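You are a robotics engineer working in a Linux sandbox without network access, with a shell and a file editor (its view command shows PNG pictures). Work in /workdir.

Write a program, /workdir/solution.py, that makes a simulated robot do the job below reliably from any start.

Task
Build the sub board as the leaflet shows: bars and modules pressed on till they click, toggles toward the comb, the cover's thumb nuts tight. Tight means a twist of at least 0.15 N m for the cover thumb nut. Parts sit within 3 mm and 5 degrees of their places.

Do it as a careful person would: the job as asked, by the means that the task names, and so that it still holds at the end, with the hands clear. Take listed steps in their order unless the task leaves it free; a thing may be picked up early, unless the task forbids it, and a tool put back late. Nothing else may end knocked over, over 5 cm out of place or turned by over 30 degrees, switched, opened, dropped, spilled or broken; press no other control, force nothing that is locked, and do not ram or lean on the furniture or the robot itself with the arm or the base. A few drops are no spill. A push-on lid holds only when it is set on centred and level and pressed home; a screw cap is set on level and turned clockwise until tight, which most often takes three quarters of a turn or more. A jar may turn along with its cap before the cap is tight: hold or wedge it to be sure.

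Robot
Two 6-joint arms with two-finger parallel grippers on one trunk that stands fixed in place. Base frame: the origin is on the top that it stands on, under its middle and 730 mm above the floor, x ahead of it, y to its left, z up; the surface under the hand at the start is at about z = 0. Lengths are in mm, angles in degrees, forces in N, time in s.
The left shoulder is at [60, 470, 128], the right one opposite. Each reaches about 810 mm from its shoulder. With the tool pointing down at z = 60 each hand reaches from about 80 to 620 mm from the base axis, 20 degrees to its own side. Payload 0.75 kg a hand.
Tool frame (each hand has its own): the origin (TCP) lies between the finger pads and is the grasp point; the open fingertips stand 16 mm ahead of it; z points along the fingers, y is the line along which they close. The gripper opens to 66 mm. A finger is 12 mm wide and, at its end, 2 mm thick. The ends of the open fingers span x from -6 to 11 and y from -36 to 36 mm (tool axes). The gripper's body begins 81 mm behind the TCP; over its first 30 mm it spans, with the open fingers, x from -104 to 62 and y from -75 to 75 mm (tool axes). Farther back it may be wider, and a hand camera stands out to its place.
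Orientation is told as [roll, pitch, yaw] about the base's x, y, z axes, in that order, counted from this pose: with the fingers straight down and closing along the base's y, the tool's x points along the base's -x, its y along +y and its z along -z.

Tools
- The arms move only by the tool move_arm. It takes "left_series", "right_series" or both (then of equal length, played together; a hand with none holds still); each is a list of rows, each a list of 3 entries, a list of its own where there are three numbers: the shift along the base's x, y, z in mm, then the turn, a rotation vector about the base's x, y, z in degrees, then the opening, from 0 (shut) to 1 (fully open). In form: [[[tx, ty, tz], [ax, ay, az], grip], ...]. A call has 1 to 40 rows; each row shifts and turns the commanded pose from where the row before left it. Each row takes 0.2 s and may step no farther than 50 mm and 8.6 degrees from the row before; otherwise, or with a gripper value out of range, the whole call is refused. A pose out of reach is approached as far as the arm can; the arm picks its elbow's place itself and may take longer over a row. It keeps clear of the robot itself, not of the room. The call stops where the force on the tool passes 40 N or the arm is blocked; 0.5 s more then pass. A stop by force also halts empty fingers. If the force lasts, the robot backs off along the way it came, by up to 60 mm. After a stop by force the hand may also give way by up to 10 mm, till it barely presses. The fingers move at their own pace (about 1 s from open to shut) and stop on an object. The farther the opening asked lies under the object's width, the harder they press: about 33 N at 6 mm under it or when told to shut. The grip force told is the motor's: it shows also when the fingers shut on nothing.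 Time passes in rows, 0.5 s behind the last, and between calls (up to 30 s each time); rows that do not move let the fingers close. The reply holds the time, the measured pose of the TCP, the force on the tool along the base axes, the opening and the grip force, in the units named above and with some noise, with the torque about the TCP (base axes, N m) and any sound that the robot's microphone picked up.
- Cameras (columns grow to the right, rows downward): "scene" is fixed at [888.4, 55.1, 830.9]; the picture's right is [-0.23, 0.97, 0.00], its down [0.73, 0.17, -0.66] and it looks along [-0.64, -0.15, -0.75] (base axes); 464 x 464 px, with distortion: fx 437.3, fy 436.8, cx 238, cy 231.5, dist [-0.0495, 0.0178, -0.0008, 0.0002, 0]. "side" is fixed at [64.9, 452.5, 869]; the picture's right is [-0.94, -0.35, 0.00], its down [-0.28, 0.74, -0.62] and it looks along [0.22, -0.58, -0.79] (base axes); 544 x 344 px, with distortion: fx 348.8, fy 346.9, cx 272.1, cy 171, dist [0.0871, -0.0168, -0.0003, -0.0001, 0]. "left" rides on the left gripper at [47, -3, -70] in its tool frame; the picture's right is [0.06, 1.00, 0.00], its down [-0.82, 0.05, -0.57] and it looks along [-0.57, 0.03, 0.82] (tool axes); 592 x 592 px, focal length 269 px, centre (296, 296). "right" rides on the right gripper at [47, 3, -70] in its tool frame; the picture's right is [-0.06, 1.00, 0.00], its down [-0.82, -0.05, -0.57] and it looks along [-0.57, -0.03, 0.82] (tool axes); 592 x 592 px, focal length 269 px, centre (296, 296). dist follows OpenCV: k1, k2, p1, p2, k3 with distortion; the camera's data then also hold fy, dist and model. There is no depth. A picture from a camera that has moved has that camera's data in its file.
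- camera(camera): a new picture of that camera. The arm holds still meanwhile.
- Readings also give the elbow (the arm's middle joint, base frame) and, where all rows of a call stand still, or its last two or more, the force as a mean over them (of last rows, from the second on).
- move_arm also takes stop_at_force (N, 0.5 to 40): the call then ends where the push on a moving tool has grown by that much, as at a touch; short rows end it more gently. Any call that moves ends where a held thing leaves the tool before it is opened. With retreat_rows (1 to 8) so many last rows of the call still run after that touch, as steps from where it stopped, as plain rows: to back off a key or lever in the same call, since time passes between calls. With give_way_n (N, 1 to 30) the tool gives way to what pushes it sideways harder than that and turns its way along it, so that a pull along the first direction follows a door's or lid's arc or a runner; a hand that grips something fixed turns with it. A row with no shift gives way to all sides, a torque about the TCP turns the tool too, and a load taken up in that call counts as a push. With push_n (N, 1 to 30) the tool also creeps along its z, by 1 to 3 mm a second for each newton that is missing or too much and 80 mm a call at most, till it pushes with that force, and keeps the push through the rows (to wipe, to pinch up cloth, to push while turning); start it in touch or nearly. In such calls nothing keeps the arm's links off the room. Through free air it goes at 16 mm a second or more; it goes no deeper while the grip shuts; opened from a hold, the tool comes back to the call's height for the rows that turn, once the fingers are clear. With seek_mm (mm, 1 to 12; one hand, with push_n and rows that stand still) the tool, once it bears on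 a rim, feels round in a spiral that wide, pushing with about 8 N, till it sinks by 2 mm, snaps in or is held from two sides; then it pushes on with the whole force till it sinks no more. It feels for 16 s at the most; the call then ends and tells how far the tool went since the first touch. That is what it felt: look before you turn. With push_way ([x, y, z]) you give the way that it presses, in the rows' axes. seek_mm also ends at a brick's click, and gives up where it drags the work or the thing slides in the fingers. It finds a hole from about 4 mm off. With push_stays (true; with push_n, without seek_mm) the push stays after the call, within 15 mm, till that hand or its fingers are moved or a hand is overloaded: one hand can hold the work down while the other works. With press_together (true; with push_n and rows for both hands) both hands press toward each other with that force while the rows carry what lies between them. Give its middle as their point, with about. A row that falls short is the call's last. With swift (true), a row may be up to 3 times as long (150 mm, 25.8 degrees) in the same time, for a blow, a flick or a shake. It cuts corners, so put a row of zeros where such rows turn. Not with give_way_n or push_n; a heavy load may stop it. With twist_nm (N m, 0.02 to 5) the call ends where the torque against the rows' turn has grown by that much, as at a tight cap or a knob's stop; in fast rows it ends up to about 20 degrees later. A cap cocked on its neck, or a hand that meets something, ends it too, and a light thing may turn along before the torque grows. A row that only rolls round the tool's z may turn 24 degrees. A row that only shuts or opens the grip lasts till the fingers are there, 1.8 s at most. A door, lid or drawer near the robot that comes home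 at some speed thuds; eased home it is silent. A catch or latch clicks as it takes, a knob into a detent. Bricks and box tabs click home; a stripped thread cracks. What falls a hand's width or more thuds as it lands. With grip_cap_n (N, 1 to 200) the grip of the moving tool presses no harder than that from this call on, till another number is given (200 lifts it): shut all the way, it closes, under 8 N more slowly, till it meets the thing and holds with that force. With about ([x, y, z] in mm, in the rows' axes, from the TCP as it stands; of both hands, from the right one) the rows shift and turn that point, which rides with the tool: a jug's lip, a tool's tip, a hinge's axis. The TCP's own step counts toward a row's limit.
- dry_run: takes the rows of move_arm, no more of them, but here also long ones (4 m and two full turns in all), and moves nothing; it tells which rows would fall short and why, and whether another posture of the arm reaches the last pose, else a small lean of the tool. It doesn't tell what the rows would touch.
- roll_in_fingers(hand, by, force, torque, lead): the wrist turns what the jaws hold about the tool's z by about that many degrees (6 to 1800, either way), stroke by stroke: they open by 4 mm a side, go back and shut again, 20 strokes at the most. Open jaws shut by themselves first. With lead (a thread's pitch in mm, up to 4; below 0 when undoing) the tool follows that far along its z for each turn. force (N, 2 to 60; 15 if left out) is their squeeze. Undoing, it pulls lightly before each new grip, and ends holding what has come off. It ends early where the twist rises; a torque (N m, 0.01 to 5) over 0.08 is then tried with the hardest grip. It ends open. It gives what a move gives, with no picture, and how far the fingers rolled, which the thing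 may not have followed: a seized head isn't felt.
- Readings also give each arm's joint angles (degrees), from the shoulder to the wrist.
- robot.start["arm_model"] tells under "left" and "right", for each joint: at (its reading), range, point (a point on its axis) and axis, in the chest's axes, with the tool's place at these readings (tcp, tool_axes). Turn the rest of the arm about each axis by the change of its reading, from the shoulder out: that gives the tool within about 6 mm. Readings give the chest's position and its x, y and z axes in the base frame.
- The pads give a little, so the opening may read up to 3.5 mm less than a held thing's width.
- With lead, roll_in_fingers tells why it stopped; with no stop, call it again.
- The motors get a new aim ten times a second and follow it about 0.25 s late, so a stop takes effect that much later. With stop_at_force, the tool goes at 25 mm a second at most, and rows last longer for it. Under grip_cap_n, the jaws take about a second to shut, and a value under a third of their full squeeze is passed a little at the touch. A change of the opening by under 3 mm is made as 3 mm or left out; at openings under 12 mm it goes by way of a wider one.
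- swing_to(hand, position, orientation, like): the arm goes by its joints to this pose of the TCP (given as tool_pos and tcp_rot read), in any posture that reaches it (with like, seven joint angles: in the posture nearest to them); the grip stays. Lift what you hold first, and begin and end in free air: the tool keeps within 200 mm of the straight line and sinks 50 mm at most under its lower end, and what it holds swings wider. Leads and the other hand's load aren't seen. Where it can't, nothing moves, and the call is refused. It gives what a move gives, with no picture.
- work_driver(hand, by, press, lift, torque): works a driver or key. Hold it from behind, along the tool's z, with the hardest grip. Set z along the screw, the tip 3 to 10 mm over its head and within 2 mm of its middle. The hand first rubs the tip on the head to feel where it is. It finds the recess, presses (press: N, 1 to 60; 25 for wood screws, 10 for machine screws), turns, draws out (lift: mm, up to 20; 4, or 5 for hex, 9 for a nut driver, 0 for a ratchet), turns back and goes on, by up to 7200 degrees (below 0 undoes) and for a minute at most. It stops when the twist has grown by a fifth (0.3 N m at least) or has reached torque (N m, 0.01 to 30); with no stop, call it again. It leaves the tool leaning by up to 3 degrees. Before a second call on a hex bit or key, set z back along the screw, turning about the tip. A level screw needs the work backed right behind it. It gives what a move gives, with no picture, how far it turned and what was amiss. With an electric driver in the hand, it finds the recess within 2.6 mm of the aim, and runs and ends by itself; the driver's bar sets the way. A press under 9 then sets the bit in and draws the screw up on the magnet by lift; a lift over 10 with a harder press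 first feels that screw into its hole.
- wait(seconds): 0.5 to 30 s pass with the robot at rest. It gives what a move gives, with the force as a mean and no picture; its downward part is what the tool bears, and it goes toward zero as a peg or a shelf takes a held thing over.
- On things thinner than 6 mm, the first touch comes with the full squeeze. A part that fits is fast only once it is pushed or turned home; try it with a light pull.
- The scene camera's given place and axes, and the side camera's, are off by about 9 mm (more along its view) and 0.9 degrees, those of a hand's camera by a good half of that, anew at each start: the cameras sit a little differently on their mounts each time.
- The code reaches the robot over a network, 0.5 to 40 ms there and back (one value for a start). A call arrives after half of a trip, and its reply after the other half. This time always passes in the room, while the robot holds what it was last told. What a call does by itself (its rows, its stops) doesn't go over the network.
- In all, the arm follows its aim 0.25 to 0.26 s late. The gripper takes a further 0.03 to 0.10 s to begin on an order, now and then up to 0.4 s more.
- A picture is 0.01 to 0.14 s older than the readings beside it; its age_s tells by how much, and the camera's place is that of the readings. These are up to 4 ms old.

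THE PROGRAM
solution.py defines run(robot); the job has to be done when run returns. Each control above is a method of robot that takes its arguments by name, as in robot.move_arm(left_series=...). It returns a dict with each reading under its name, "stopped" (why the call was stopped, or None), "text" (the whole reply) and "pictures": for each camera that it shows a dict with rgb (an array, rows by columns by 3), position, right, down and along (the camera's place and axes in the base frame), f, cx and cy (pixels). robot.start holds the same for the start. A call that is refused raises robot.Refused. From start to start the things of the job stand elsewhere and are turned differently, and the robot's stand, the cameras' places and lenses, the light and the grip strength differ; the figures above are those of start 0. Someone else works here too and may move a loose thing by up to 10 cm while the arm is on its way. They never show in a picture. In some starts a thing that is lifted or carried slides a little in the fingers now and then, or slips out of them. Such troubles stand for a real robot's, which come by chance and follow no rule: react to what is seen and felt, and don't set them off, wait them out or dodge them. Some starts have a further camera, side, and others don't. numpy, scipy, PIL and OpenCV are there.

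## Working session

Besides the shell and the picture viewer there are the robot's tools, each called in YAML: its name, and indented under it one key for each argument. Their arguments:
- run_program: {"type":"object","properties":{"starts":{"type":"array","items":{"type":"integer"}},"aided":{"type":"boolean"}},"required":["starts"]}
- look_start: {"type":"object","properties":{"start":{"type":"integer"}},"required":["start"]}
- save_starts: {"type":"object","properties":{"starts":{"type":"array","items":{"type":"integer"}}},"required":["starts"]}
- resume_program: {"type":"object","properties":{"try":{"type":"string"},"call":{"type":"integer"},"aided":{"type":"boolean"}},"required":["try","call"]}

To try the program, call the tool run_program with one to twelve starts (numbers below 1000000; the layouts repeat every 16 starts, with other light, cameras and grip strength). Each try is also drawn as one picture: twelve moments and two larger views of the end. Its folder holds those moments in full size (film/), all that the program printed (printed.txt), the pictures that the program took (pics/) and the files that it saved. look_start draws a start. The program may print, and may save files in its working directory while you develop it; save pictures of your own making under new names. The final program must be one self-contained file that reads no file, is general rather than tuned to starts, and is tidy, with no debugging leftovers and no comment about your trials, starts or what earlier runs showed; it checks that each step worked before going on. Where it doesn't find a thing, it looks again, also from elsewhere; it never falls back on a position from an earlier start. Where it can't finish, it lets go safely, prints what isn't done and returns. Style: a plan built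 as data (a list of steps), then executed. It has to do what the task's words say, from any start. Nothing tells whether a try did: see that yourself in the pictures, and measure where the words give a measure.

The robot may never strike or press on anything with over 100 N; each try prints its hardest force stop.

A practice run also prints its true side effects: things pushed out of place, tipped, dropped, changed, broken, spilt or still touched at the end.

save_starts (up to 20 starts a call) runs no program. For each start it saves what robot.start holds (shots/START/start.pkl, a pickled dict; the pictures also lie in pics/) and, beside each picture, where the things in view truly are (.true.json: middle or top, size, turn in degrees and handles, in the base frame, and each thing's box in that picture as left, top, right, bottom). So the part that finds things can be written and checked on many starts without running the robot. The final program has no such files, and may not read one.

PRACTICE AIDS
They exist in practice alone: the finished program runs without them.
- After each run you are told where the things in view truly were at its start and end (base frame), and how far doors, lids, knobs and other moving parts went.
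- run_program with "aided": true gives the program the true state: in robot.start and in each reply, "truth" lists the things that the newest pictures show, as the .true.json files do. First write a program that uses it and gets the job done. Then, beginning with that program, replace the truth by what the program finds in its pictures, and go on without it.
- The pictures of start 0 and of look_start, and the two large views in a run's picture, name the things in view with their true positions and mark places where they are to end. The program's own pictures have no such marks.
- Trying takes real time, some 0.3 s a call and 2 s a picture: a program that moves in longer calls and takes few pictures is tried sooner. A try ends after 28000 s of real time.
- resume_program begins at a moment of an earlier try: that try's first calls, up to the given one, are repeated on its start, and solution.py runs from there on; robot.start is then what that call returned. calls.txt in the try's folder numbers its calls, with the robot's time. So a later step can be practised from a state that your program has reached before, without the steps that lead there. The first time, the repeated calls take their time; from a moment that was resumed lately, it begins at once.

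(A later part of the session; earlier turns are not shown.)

View /workdir/v/sc0.png

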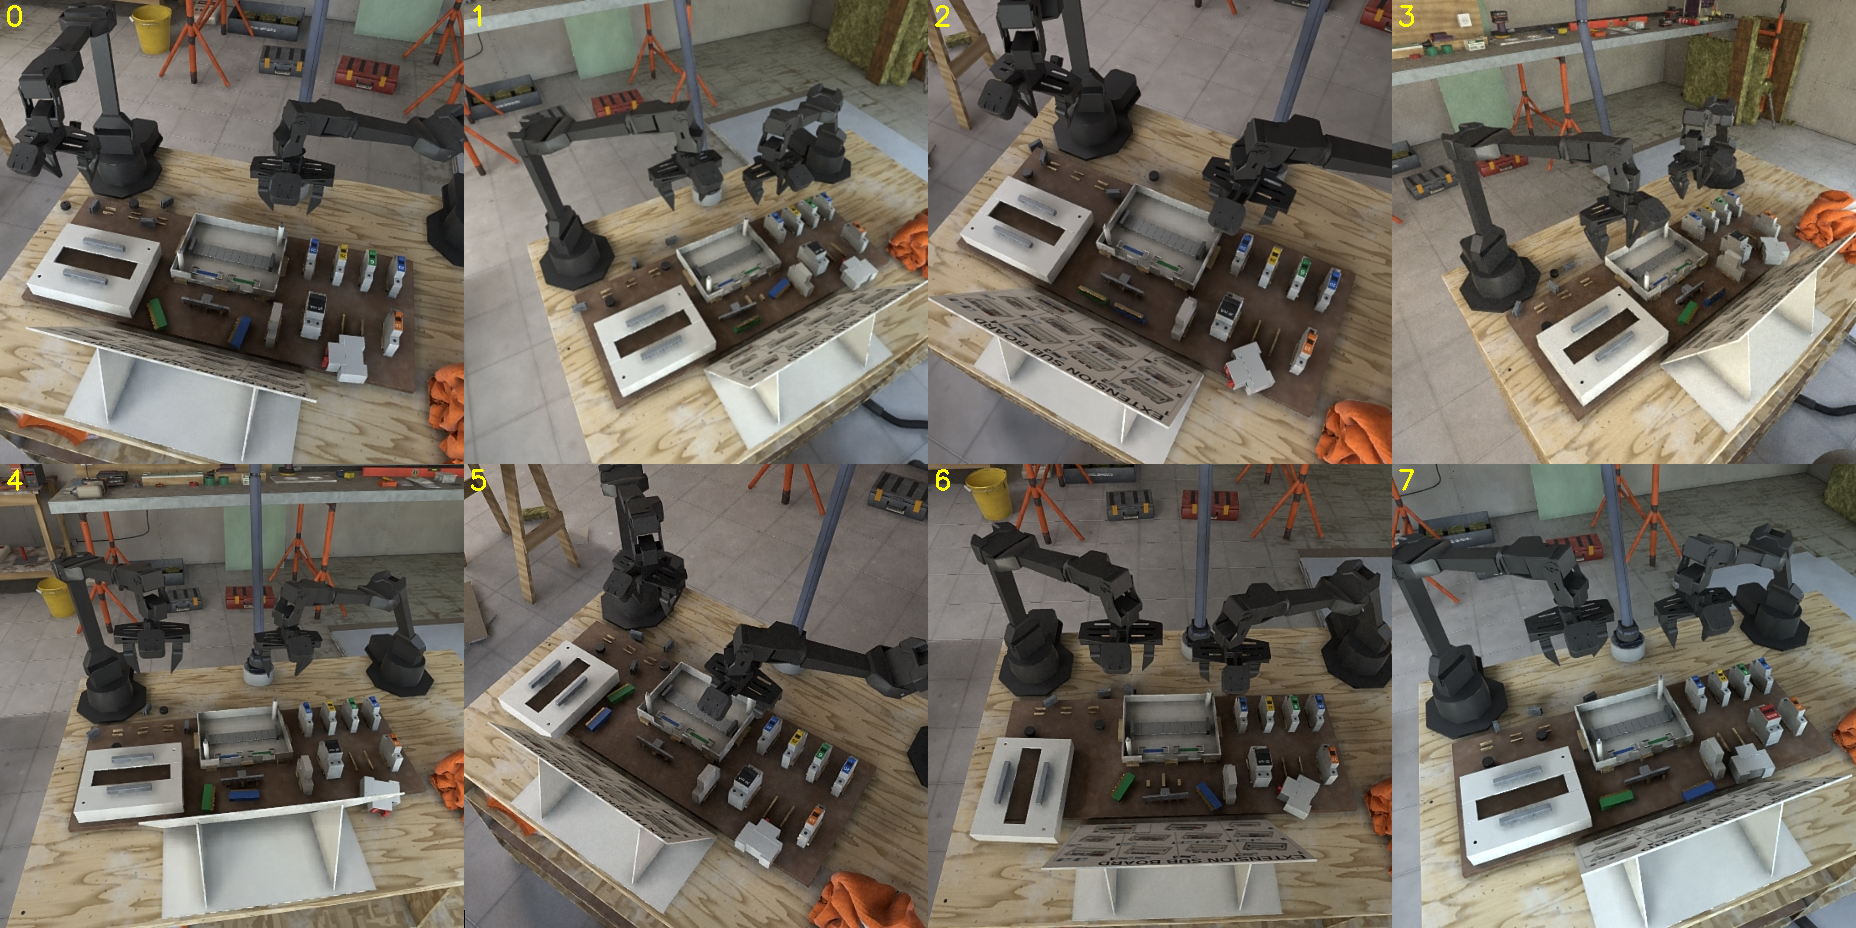

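View /workdir/v/sc1.png

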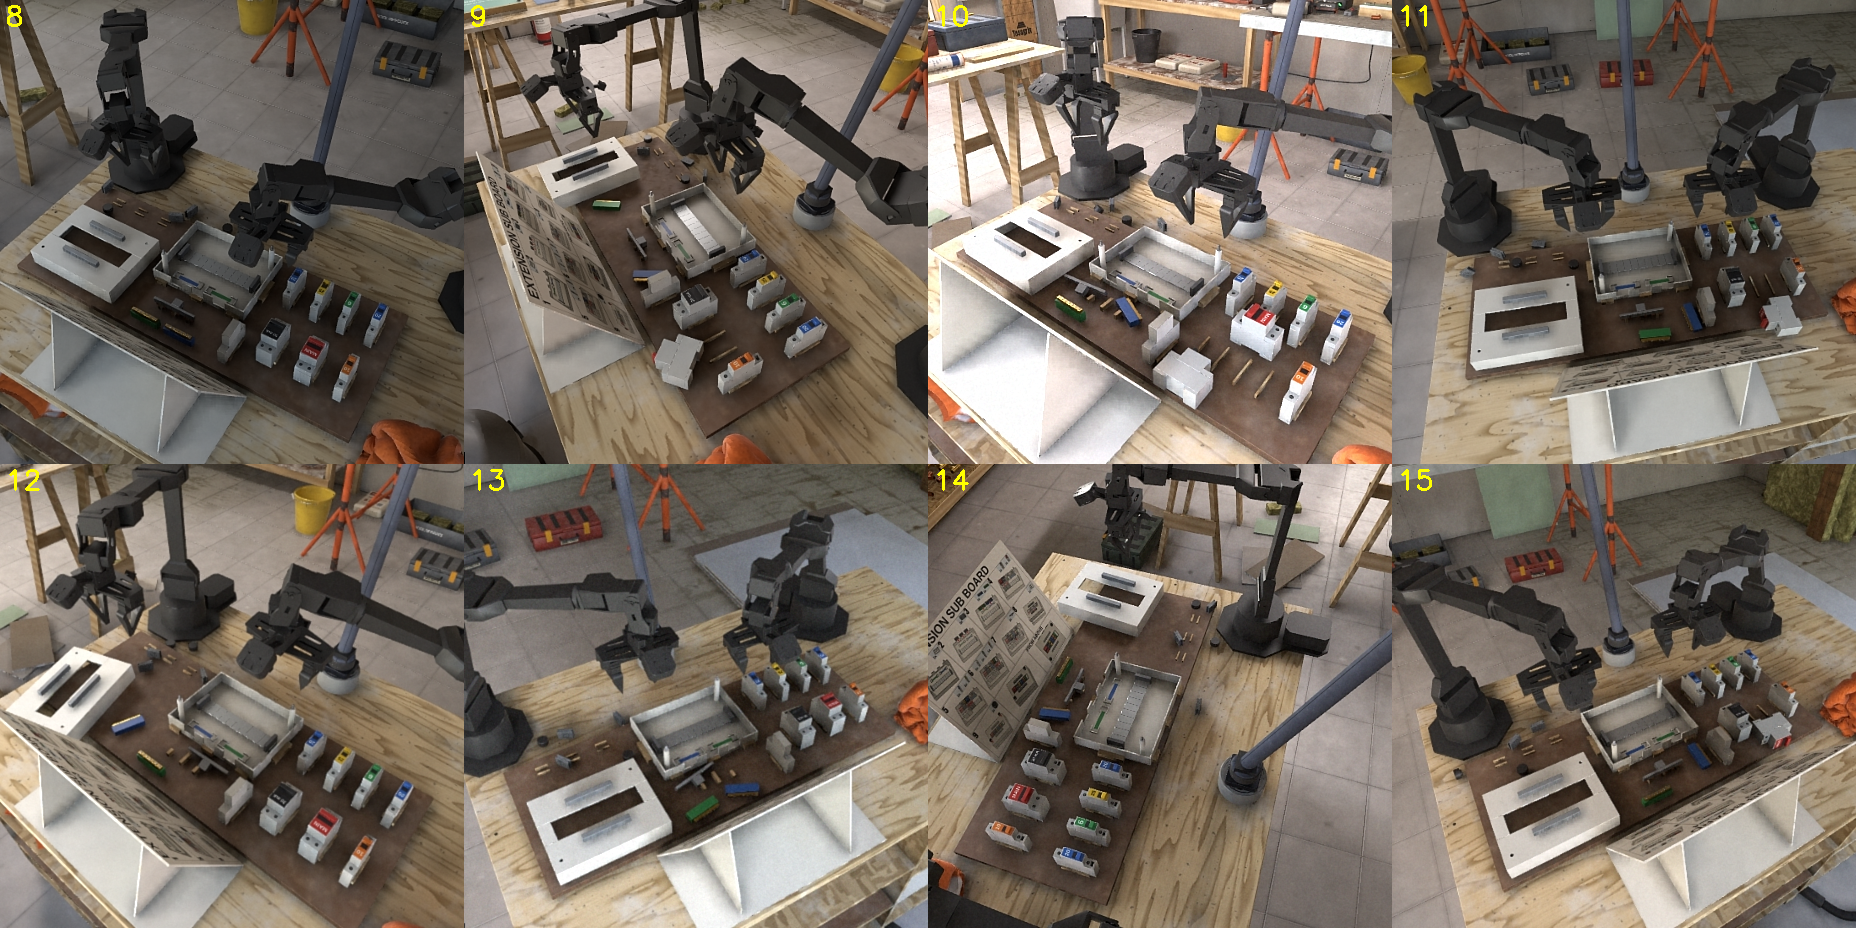

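look_start:
  start: 14

```text
time: 0.0
left_tool_pos: [395.7, 470.4, 250.8]
left_tcp_rot: [0.2, 0.9, -0.2]
left_ft_force: [0.4, 0.1, -0.5]
left_wrist_torque: [-0.04, -0.01, 0.0]
left_opening: 66.0
left_grasp_force: 0.1
left_joint angles: [0.0, -3.8, 0.0, 90.1, -0.2, 94.6, -0.2]
left_elbow: [100.1, 470.1, 431.1]
right_tool_pos: [386.5, -394.0, 256.9]
right_tcp_rot: [-0.3, 0.8, 0.0]
right_ft_force: [0.8, 0.0, 0.0]
right_wrist_torque: [0.02, 0.01, 0.01]
right_opening: 66.0
right_grasp_force: 0.0
right_joint angles: [13.2, -3.8, 0.0, 89.0, -0.1, 95.7, 13.1]
right_elbow: [97.9, -460.9, 431.0]
chest position: [0.0, -0.1, 127.9]
chest axes: [[1.0, 0.0, 0.0], [0.0, 1.0, 0.0], [0.0, 0.0, 1.0]]
pictures: runs/002_start14/pics/000_scene.png, runs/002_start14/pics/000_right.png, runs/002_start14/pics/000_left.png, runs/002_start14/pics/000_side.png
```

View /workdir/runs/002_start14/pics/000_scene.png

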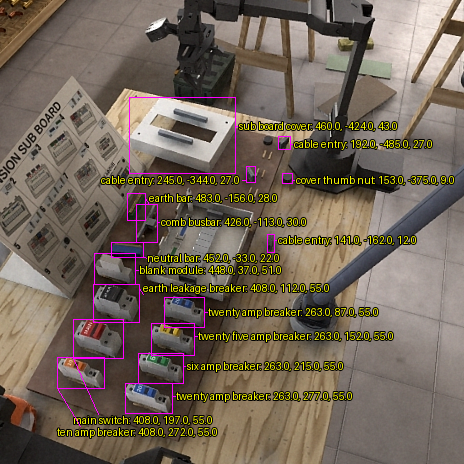

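```bash
cd /workdir; python3 -c "
import pickle,numpy as np,cv2
ims=[]
for s in [5,6,7,8,10,11]:
    d=pickle.load(open(f'shots/{s}/start.pkl','rb'))
    p=d['pictures']
    im=p['right']['rgb'][::-1,::-1,::-1].copy(); cv2.putText(im,str(s),(5,25),0,0.9,(0,255,255),2); ims.append(im)
cv2.imwrite(f'v/a.png',np.vstack([np.hstack(ims[i*3:i*3+3]) for i in range(2)]))
"
```

```text
(no output)
```

View /workdir/v/a.png

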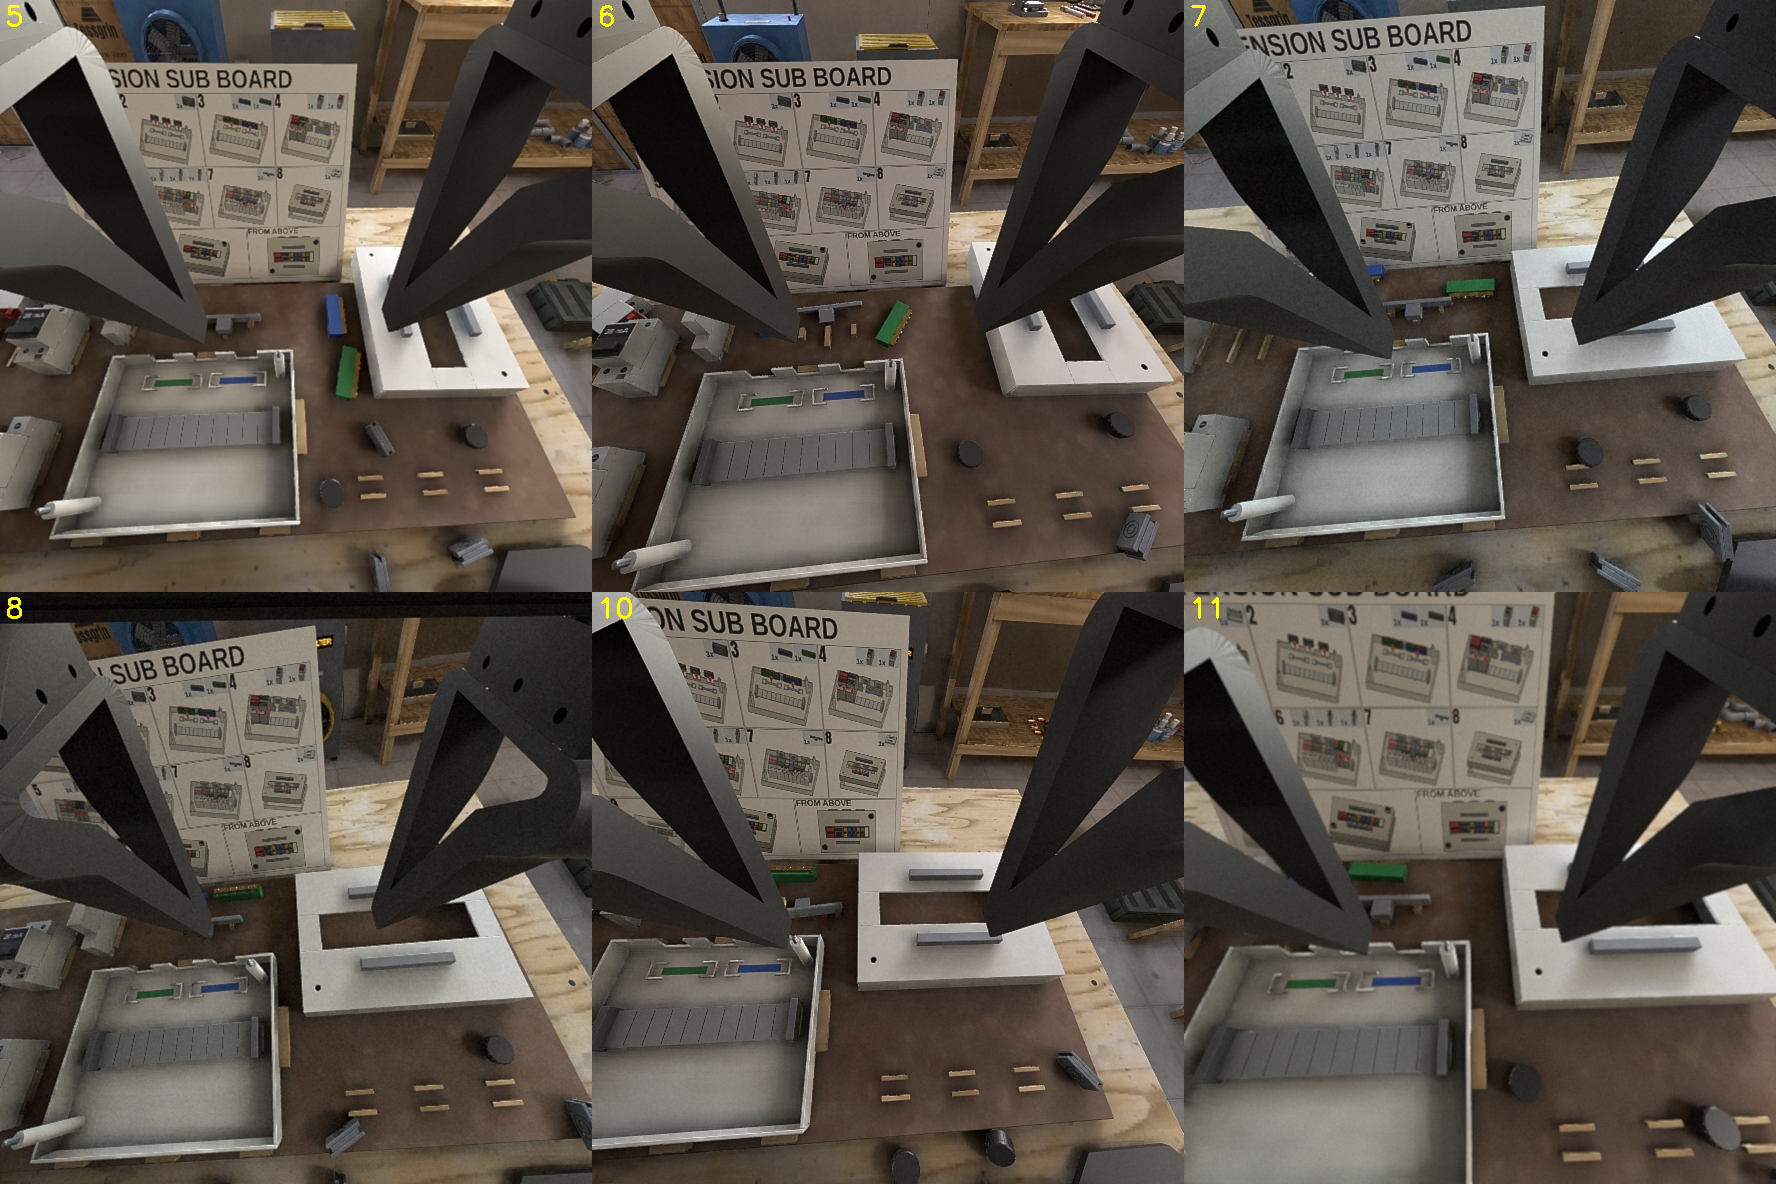

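```bash
cd /workdir; mkdir -p dev; cat > dev/base.py <<'EOF'
import numpy as np, cv2, pickle, time
from scipy.spatial.transform import Rotation as Rot
R0 = np.diag([-1.0, 1.0, -1.0])
def rpy(r, p, y): return Rot.from_euler('xyz', [r, p, y], degrees=True).as_matrix() @ R0
def to_rpy(R): return Rot.from_matrix(R @ R0.T).as_euler('xyz', degrees=True)
LOG = []
class X:
    def __init__(s, robot):
        s.r = robot; s.last = robot.start; s.grip = {'left': 1.0, 'right': 1.0}; s.n = 0
    def pose(s, h): return np.array(s.last[h + '_tool_pos']), rpy(*s.last[h + '_tcp_rot'])
    def call(s, name, **kw):
        t = time.time()
        r = getattr(s.r, name)(**kw)
        if 'left_tool_pos' in r: s.last = r
        LOG.append((name, kw, {k: v for k, v in r.items() if k != 'pictures'}))
        return r
    def show(s, h, tag=''):
        r = s.last
        print(tag, 't', r['time'], r[h + '_tool_pos'], r[h + '_tcp_rot'], 'F', r[h + '_ft_force'], 'T', r[h + '_wrist_torque'], 'op', r[h + '_opening'], r[h + '_grasp_force'], 'q', r[h + '_joint angles'], r['stopped'], list(r.get('pictures', {})))
    def rel(s, h, d, rv=(0, 0, 0), n=None, hold=0, grip=None, step=30, **kw):
        d = np.array(d, float); rv = np.array(rv, float)
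        if grip is not None: s.grip[h] = grip
        n = n or int(max(1, np.ceil(np.linalg.norm(d) / step), np.ceil(np.linalg.norm(rv) / 7)))
        rows = [[list(d / n), list(rv / n), s.grip[h]]] * n + [[[0, 0, 0], [0, 0, 0], s.grip[h]]] * hold
        return s.call('move_arm', **{h + '_series': rows}, **kw)
    def goto(s, h, p, R, **kw):
        p0, Rc = s.pose(h)
        return s.rel(h, np.array(p) - p0, Rot.from_matrix(R @ Rc.T).as_rotvec(degrees=True), **kw)
    def pic(s, cam, tag):
        r = s.call('camera', camera=cam)
        d = dict(r['pictures'][cam]); d['read'] = {k: v for k, v in r.items() if k != 'pictures'}
        pickle.dump(d, open(f'p{s.n:03d}_{tag}.pkl', 'wb')); s.n += 1
        return d
EOF
cat > dev/e1.py <<'EOF'
def run(robot):
    x = X(robot)
    print([m for m in dir(robot) if not m.startswith('_')])
    t=time.time()
    x.rel('left', [0,0,0], hold=2); x.show('left','zero'); print(time.time()-t); print(x.last['text'])
    x.rel('left', [0,0,0], hold=2); x.show('left','zero')
    x.rel('left', [0,250,50], hold=2); x.show('left','0,250,50')
    for k,(y,z,px) in enumerate([(-150,250,400),(-200,200,470),(-100,200,470),(0,200,470),(-200,130,450),(-100,130,450),(-20,130,450),(-200,280,510),(-100,280,510),(-10,280,510)]):
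        x.goto('right', [px,y,z], rpy(0,-30,0), hold=2); x.show('right',f'leaf {px,y,z}')
        t=time.time(); r=x.pic('right','leaf'); print(time.time()-t)
    print(x.last['text'])
EOF
cat dev/base.py dev/e1.py > solution.py
```

```text
(no output)
```

run_program:
  starts: [0]
  aided: true

```text
start 0: the program ran to its end; ended at 24 s after 23 calls; force stops 0; side effects: none; picture: runs/003_start0/film.png
truly, at the start (base frame, mm): comb busbar middle [426.0, -113.0, 30.0], turned -90.0 degrees; cable entry middle [149.0, -305.0, 12.0], turned -32.0 degrees; cable entry middle [243.0, -320.0, 27.0], turned 101.0 degrees; cable entry middle [226.0, -472.0, 27.0], turned -3.0 degrees; sub board cover middle [408.0, -373.0, 43.0], turned -90.0 degrees; main switch middle [484.0, 183.0, 33.0], turned -83.0 degrees; earth leakage breaker middle [408.0, 112.0, 55.0], turned -90.0 degrees; twenty five amp breaker middle [263.0, 152.0, 55.0], turned -90.0 degrees; twenty amp breaker middle [263.0, 277.0, 55.0], turned -90.0 degrees; twenty amp breaker middle [263.0, 87.0, 55.0], turned -90.0 degrees; ten amp breaker middle [408.0, 272.0, 55.0], turned -90.0 degrees; six amp breaker middle [263.0, 215.0, 55.0], turned -90.0 degrees; blank module middle [448.0, 37.0, 51.0], turned -90.0 degrees; earth bar middle [479.0, -207.0, 22.0], turned 37.0 degrees; neutral bar middle [474.0, -29.0, 22.0], turned -9.0 degrees; cover thumb nut middle [226.0, -560.0, 9.0], turned 144.0 degrees
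truly, at the end (base frame, mm): comb busbar middle [426.0, -113.0, 30.0], turned -90.0 degrees; cable entry middle [149.0, -305.0, 12.0], turned -32.0 degrees; cable entry middle [243.0, -320.0, 27.0], turned 101.0 degrees; cable entry middle [226.0, -472.0, 27.0], turned -3.0 degrees; sub board cover middle [408.0, -373.0, 43.0], turned -90.0 degrees; main switch middle [484.0, 183.0, 33.0], turned -83.0 degrees; earth leakage breaker middle [408.0, 112.0, 55.0], turned -90.0 degrees; twenty five amp breaker middle [263.0, 152.0, 55.0], turned -90.0 degrees; twenty amp breaker middle [263.0, 277.0, 55.0], turned -90.0 degrees; twenty amp breaker middle [263.0, 87.0, 55.0], turned -90.0 degrees; ten amp breaker middle [408.0, 272.0, 55.0], turned -90.0 degrees; six amp breaker middle [263.0, 215.0, 55.0], turned -90.0 degrees; blank module middle [448.0, 37.0, 51.0], turned -90.0 degrees; earth bar middle [479.0, -207.0, 22.0], turned 37.0 degrees; neutral bar middle [474.0, -29.0, 22.0], turned -9.0 degrees; cover thumb nut middle [226.0, -560.0, 9.0], turned 144.0 degrees
0.3, 0.0, 85.8, -22.0, 61.5, 48.4] None []
0.4652066230773926
leaf (470, -100, 200) t 11.4 [465.4, -101.1, 192.7] [-0.4, -29.5, 0.5] F [-7.9, -9.4, -3.3] T [0.1, -0.13, 0.06] op 66.0 0.1 q [50.3, 24.9, 0.0, 66.7, -23.8, 70.3, 54.4] None []
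0.5933670997619629
leaf (470, 0, 200) t 12.9 [472.3, -13.7, 199.0] [-0.4, -29.9, 0.2] F [-3.9, -5.9, -1.5] T [0.17, -0.01, 0.08] op 66.0 0.1 q [55.7, 52.9, 0.0, 15.5, -24.5, 93.6, 50.0] None []
0.4745750427246094
leaf (450, -200, 130) t 15.4 [449.7, -201.2, 123.5] [0.0, -29.4, -0.4] F [8.0, 6.4, 0.6] T [-0.08, 0.18, -0.12] op 66.0 0.0 q [42.7, 11.7, 0.0, 100.3, -26.4, 48.8, 57.3] None []
0.47264957427978516
leaf (450, -100, 130) t 17.2 [448.9, -100.2, 133.1] [0.5, -30.3, 0.2] F [-6.1, -8.5, -1.5] T [0.21, -0.03, 0.08] op 66.0 0.0 q [51.9, 23.8, 0.0, 80.2, -27.2, 58.7, 62.3] None []
0.6009116172790527
leaf (450, -20, 130) t 18.8 [449.8, -20.8, 132.4] [-0.4, -30.6, 0.2] F [-7.4, -11.6, -3.6] T [0.14, -0.16, 0.09] op 66.0 0.1 q [57.4, 39.0, 0.0, 54.8, -27.1, 70.9, 62.7] None []
0.4651963710784912
leaf (510, -200, 280) t 21.4 [516.1, -197.5, 267.4] [-0.8, -28.3, 0.0] F [1.0, 0.2, -4.8] T [0.02, -0.17, 0.07] op 66.0 0.1 q [37.3, 20.1, 0.0, 59.4, -17.7, 78.3, 37.7] None []
0.7257297039031982
leaf (510, -100, 280) t 23.2 [506.7, -97.8, 291.1] [1.1, -31.1, -0.2] F [-6.8, -7.0, -4.6] T [0.18, -0.04, 0.09] op 66.0 0.1 q [47.0, 41.9, 0.0, 18.0, -21.6, 96.7, 39.8] None []
0.6184518337249756
leaf (510, -10, 280) t 24.1 [507.5, -96.6, 290.7] [1.1, -31.1, -0.4] F [-2.8, -4.3, -0.8] T [0.16, -0.09, 0.11] op 66.0 0.0 q [47.1, 43.7, 0.0, 14.6, -21.8, 98.1, 39.4] None []
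0.456378698348999
time: 24.1
left_tool_pos: [288.6, 275.0, 279.3]
left_tcp_rot: [0.4, 0.7, -0.2]
left_ft_force: [2.0, -2.6, 0.7]
left_wrist_torque: [0.01, -0.04, 0.02]
left_opening: 66.0
left_grasp_force: 0.0
left_joint angles: [40.3, -10.0, 0.0, 91.3, 0.2, 99.5, 40.1]
left_elbow: [65.1, 466.0, 434.0]
right_tool_pos: [507.5, -96.6, 290.7]
right_tcp_rot: [1.1, -31.1, -0.4]
right_ft_force: [-2.8, -4.3, -0.8]
right_wrist_torque: [0.16, -0.09, 0.11]
right_opening: 66.0
right_grasp_force: 0.0
right_joint angles: [47.1, 43.7, 0.0, 14.6, -21.8, 98.1, 39.4]
right_elbow: [230.0, -287.0, 304.0]
right hand out of reach, approached as far as the arm can: row 1 (row 1: the arm is stretched; short by 25.0 mm and 0.0 degrees)
right joints allow a turn about the tool's z of: [130.0, -210.0]
chest position: [-0.1, 0.1, 127.7]
chest axes: [[1.0, 0.0, 0.0], [0.0, 1.0, 0.0], [0.0, 0.0, 1.0]]
```

```bash
cd /workdir; ls -R runs/003_start0 | head -70; head -50 runs/003_start0/printed.txt; cat runs/003_start0/calls.txt | head
```

```text
runs/003_start0:
calls.txt
film
film.png
p000_leaf.pkl
p001_leaf.pkl
p002_leaf.pkl
p003_leaf.pkl
p004_leaf.pkl
p005_leaf.pkl
p006_leaf.pkl
p007_leaf.pkl
p008_leaf.pkl
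p009_leaf.pkl
pics
printed.txt
solution.py

runs/003_start0/film:
00_0s.png
01_0s.png
02_5s.png
03_5s.png
04_11s.png
05_11s.png
06_17s.png
07_17s.png
08_23s.png
09_23s.png
10_24s.png
11_24s.png

runs/003_start0/pics:
000_left.json
000_left.png
000_right.json
000_right.png
000_scene.json
000_scene.png
000_side.json
000_side.png
006_right.json
006_right.png
008_right.json
008_right.png
011_right.json
011_right.png
013_right.json
013_right.png
015_right.json
015_right.png
018_right.json
018_right.png
020_right.json
020_right.png
022_right.json
022_right.png
025_right.json
025_right.png
027_right.json
027_right.png
['Refused', 'start']
zero t 1.2 [288.0, 23.2, 224.2] [0.9, 0.5, -0.3] F [4.2, -5.3, 2.1] T [0.05, 0.04, 0.0] op 66.0 0.0 q [63.0, 33.7, 0.0, 40.9, 0.1, 106.5, 62.7] None []
0.8109831809997559
time: 1.2
left_tool_pos: [288.0, 23.2, 224.2]
left_tcp_rot: [0.9, 0.5, -0.3]
left_ft_force: [4.2, -5.3, 2.1]
left_mean force: [3.05, -6.06, 2.65]
left_wrist_torque: [0.05, 0.04, 0.0]
left_opening: 66.0
left_grasp_force: 0.0
left_joint angles: [63.0, 33.7, 0.0, 40.9, 0.1, 106.5, 62.7]
left_elbow: [157.9, 278.2, 344.1]
right_tool_pos: [349.0, -402.3, 253.3]
right_tcp_rot: [-0.3, 0.8, 0.1]
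right_ft_force: [-0.3, -0.1, 0.5]
right_mean force: [1.04, 0.17, 1.24]
right_wrist_torque: [-0.07, 0.15, 0.02]
right_opening: 66.0
right_grasp_force: 0.1
right_joint angles: [13.2, -11.1, 0.0, 97.5, -0.1, 94.6, 13.1]
right_elbow: [60.1, -470.1, 433.9]
left joints allow a turn about the tool's z of: [230.0, -110.0]
chest position: [-0.1, 0.1, 127.7]
chest axes: [[1.0, 0.0, 0.0], [0.0, 1.0, 0.0], [0.0, 0.0, 1.0]]
zero t 2.3 [288.0, 23.2, 224.2] [0.9, 0.5, -0.3] F [2.8, -4.7, 1.2] T [0.05, 0.11, 0.04] op 66.0 0.0 q [63.0, 33.7, 0.0, 40.9, 0.1, 106.5, 62.7] None []
0,250,50 t 5.1 [290.3, 273.5, 279.6] [0.4, 0.6, -0.2] F [5.5, -4.8, 3.2] T [-0.05, -0.22, -0.01] op 66.0 0.1 q [40.4, -9.6, 0.0, 90.9, 0.1, 99.4, 40.2] None []
leaf (400, -150, 250) t 7.8 [400.0, -152.7, 244.0] [-0.9, -29.8, 0.7] F [-4.7, -7.2, -3.5] T [-0.02, 0.18, -0.06] op 66.0 0.1 q [53.0, 7.9, 0.0, 82.0, -24.9, 73.2, 56.2] None []
0.9587266445159912
leaf (470, -200, 200) t 9.6 [470.6, -198.2, 208.8] [0.8, -30.6, -0.7] F [0.7, 0.8, 4.0] T [-0.17, 0.08, -0.03] op 66.0 0.0 q [41.2, 10.3, 0.0, 85.8, -22.0, 61.5, 48.4] None []
0.4652066230773926
leaf (470, -100, 200) t 11.4 [465.4, -101.1, 192.7] [-0.4, -29.5, 0.5] F [-7.9, -9.4, -3.3] T [0.1, -0.13, 0.06] op 66.0 0.1 q [50.3, 24.9, 0.0, 66.7, -23.8, 70.3, 54.4] None []
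0.5933670997619629
leaf (470, 0, 200) t 12.9 [472.3, -13.7, 199.0] [-0.4, -29.9, 0.2] F [-3.9, -5.9, -1.5] T [0.17, -0.01, 0.08] op 66.0 0.1 q [55.7, 52.9, 0.0, 15.5, -24.5, 93.6, 50.0] None []
0.4745750427246094
leaf (450, -200, 130) t 15.4 [449.7, -201.2, 123.5] [0.0, -29.4, -0.4] F [8.0, 6.4, 0.6] T [-0.08, 0.18, -0.12] op 66.0 0.0 q [42.7, 11.7, 0.0, 100.3, -26.4, 48.8, 57.3] None []
0.47264957427978516
leaf (450, -100, 130) t 17.2 [448.9, -100.2, 133.1] [0.5, -30.3, 0.2] F [-6.1, -8.5, -1.5] T [0.21, -0.03, 0.08] op 66.0 0.0 q [51.9, 23.8, 0.0, 80.2, -27.2, 58.7, 62.3] None []
0.6009116172790527
leaf (450, -20, 130) t 18.8 [449.8, -20.8, 132.4] [-0.4, -30.6, 0.2] F [-7.4, -11.6, -3.6] T [0.14, -0.16, 0.09] op 66.0 0.1 q [57.4, 39.0, 0.0, 54.8, -27.1, 70.9, 62.7] None []
0.4651963710784912
leaf (510, -200, 280) t 21.4 [516.1, -197.5, 267.4] [-0.8, -28.3, 0.0] F [1.0, 0.2, -4.8] T [0.02, -0.17, 0.07] op 66.0 0.1 q [37.3, 20.1, 0.0, 59.4, -17.7, 78.3, 37.7] None []
0.7257297039031982
leaf (510, -100, 280) t 23.2 [506.7, -97.8, 291.1] [1.1, -31.1, -0.2] F [-6.8, -7.0, -4.6] T [0.18, -0.04, 0.09] op 66.0 0.1 q [47.0, 41.9, 0.0, 18.0, -21.6, 96.7, 39.8] None []
0.6184518337249756
leaf (510, -10, 280) t 24.1 [507.5, -96.6, 290.7] [1.1, -31.1, -0.4] F [-2.8, -4.3, -0.8] T [0.16, -0.09, 0.11] op 66.0 0.0 q [47.1, 43.7, 0.0, 14.6, -21.8, 98.1, 39.4] None []
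0.456378698348999
time: 24.1
left_tool_pos: [288.6, 275.0, 279.3]
left_tcp_rot: [0.4, 0.7, -0.2]
1 1.2 s move_arm
2 2.3 s move_arm
3 5.1 s move_arm
4 7.8 s move_arm
5 7.9 s camera
6 9.6 s move_arm
7 9.7 s camera
8 11.4 s move_arm
9 11.5 s camera
10 12.9 s move_arm
```

```bash
cd /workdir; cat > dev/mont.py <<'EOF'
import sys,pickle,numpy as np,cv2
# usage: mont.py out cols scale files...
out,cols,sc=sys.argv[1],int(sys.argv[2]),float(sys.argv[3])
ims=[]
for f in sys.argv[4:]:
    if f.endswith('.pkl'): im=pickle.load(open(f,'rb'))['rgb'][:,:,::-1]
    else: im=cv2.imread(f)
    if im.shape[0]==592: im=im[::-1,::-1]
    im=cv2.resize(im,(int(592*sc),int(592*sc)),interpolation=cv2.INTER_CUBIC if sc>=1 else cv2.INTER_AREA)
    cv2.putText(im,f.split('/')[-1][:-4],(5,20),0,0.6,(0,255,255),1); ims.append(im)
while len(ims)%cols: ims.append(ims[0]*0)
cv2.imwrite(out,np.vstack([np.hstack(ims[i:i+cols]) for i in range(0,len(ims),cols)]))
EOF
python3 dev/mont.py v/a.png 3 1 runs/003_start0/p00[1-8]*.pkl
```

```text
(no output)
```

View /workdir/v/a.png

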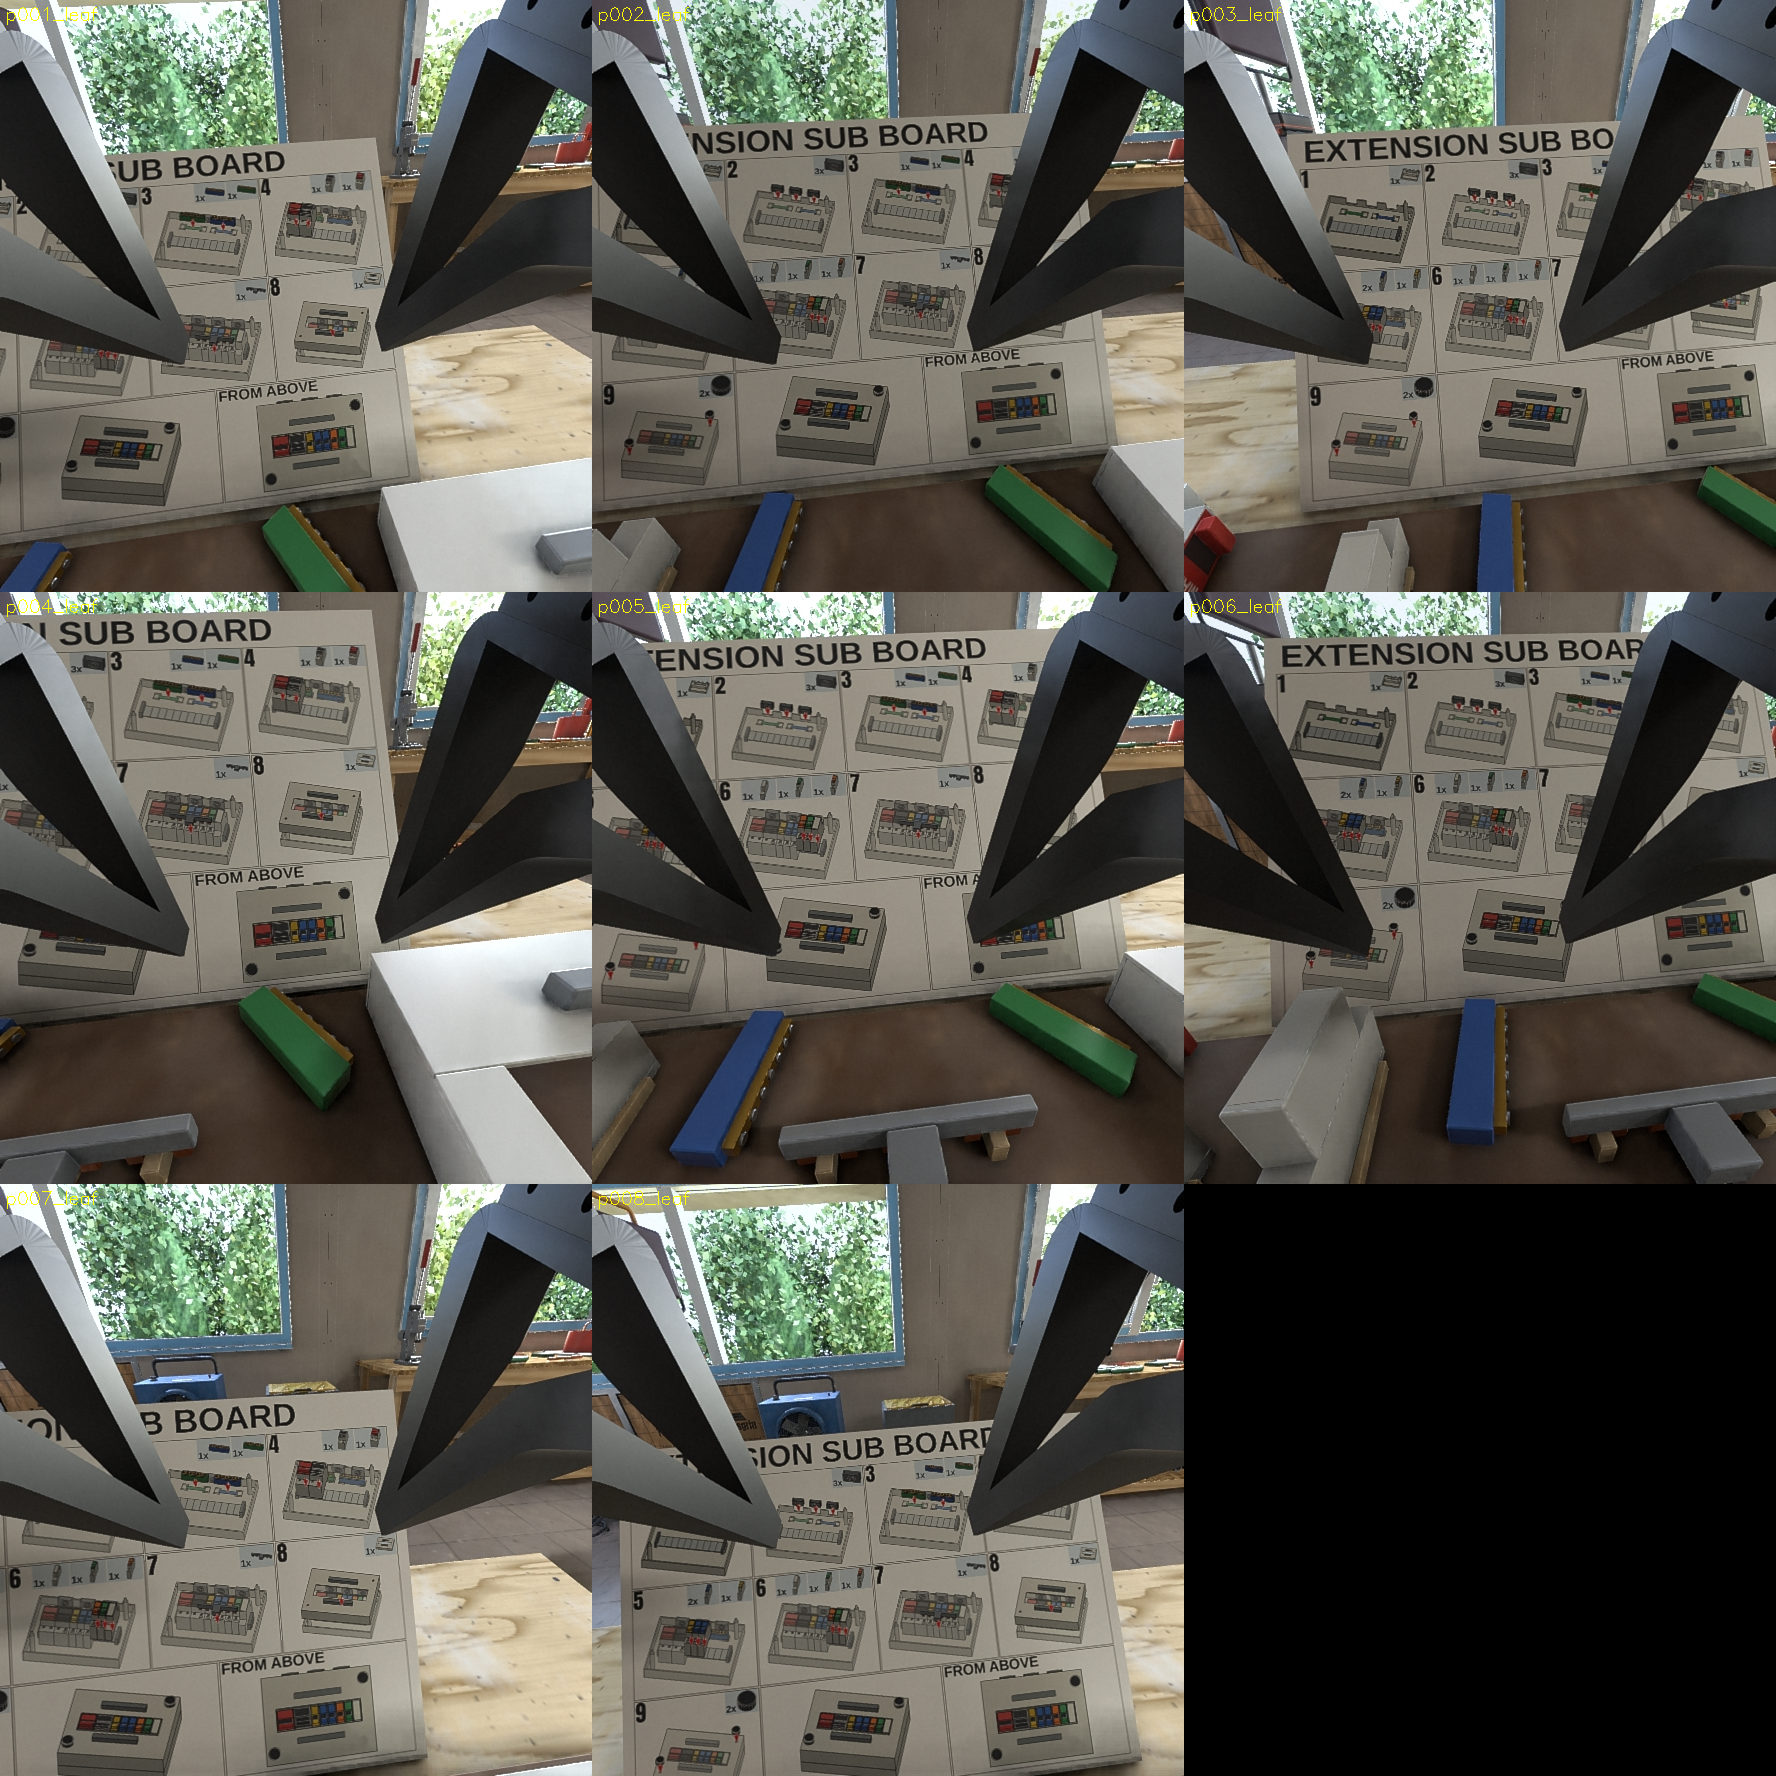

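```bash
cd /workdir; python3 -c "
import pickle,cv2,numpy as np
L=lambda i: pickle.load(open(f'runs/003_start0/p00{i}_leaf.pkl','rb'))['rgb'][::-1,::-1,::-1]
c=[(5,120,75,250,185),(4,110,55,240,165),(4,245,50,375,160),(6,110,175,240,285),(6,225,175,355,285),(4,120,165,250,275),(4,250,155,380,265),(2,5,365,135,480),(4,235,285,365,395)]
ims=[cv2.resize(L(i)[y0:y1,x0:x1],(585,495),interpolation=cv2.INTER_LANCZOS4) for i,x0,y0,x1,y1 in c]
im=np.vstack([np.hstack(ims[i:i+3]) for i in (0,3,6)])
cv2.imwrite('v/a.png',np.clip(im*1.4,0,255).astype(np.uint8))
"
```

```text
(no output)
```

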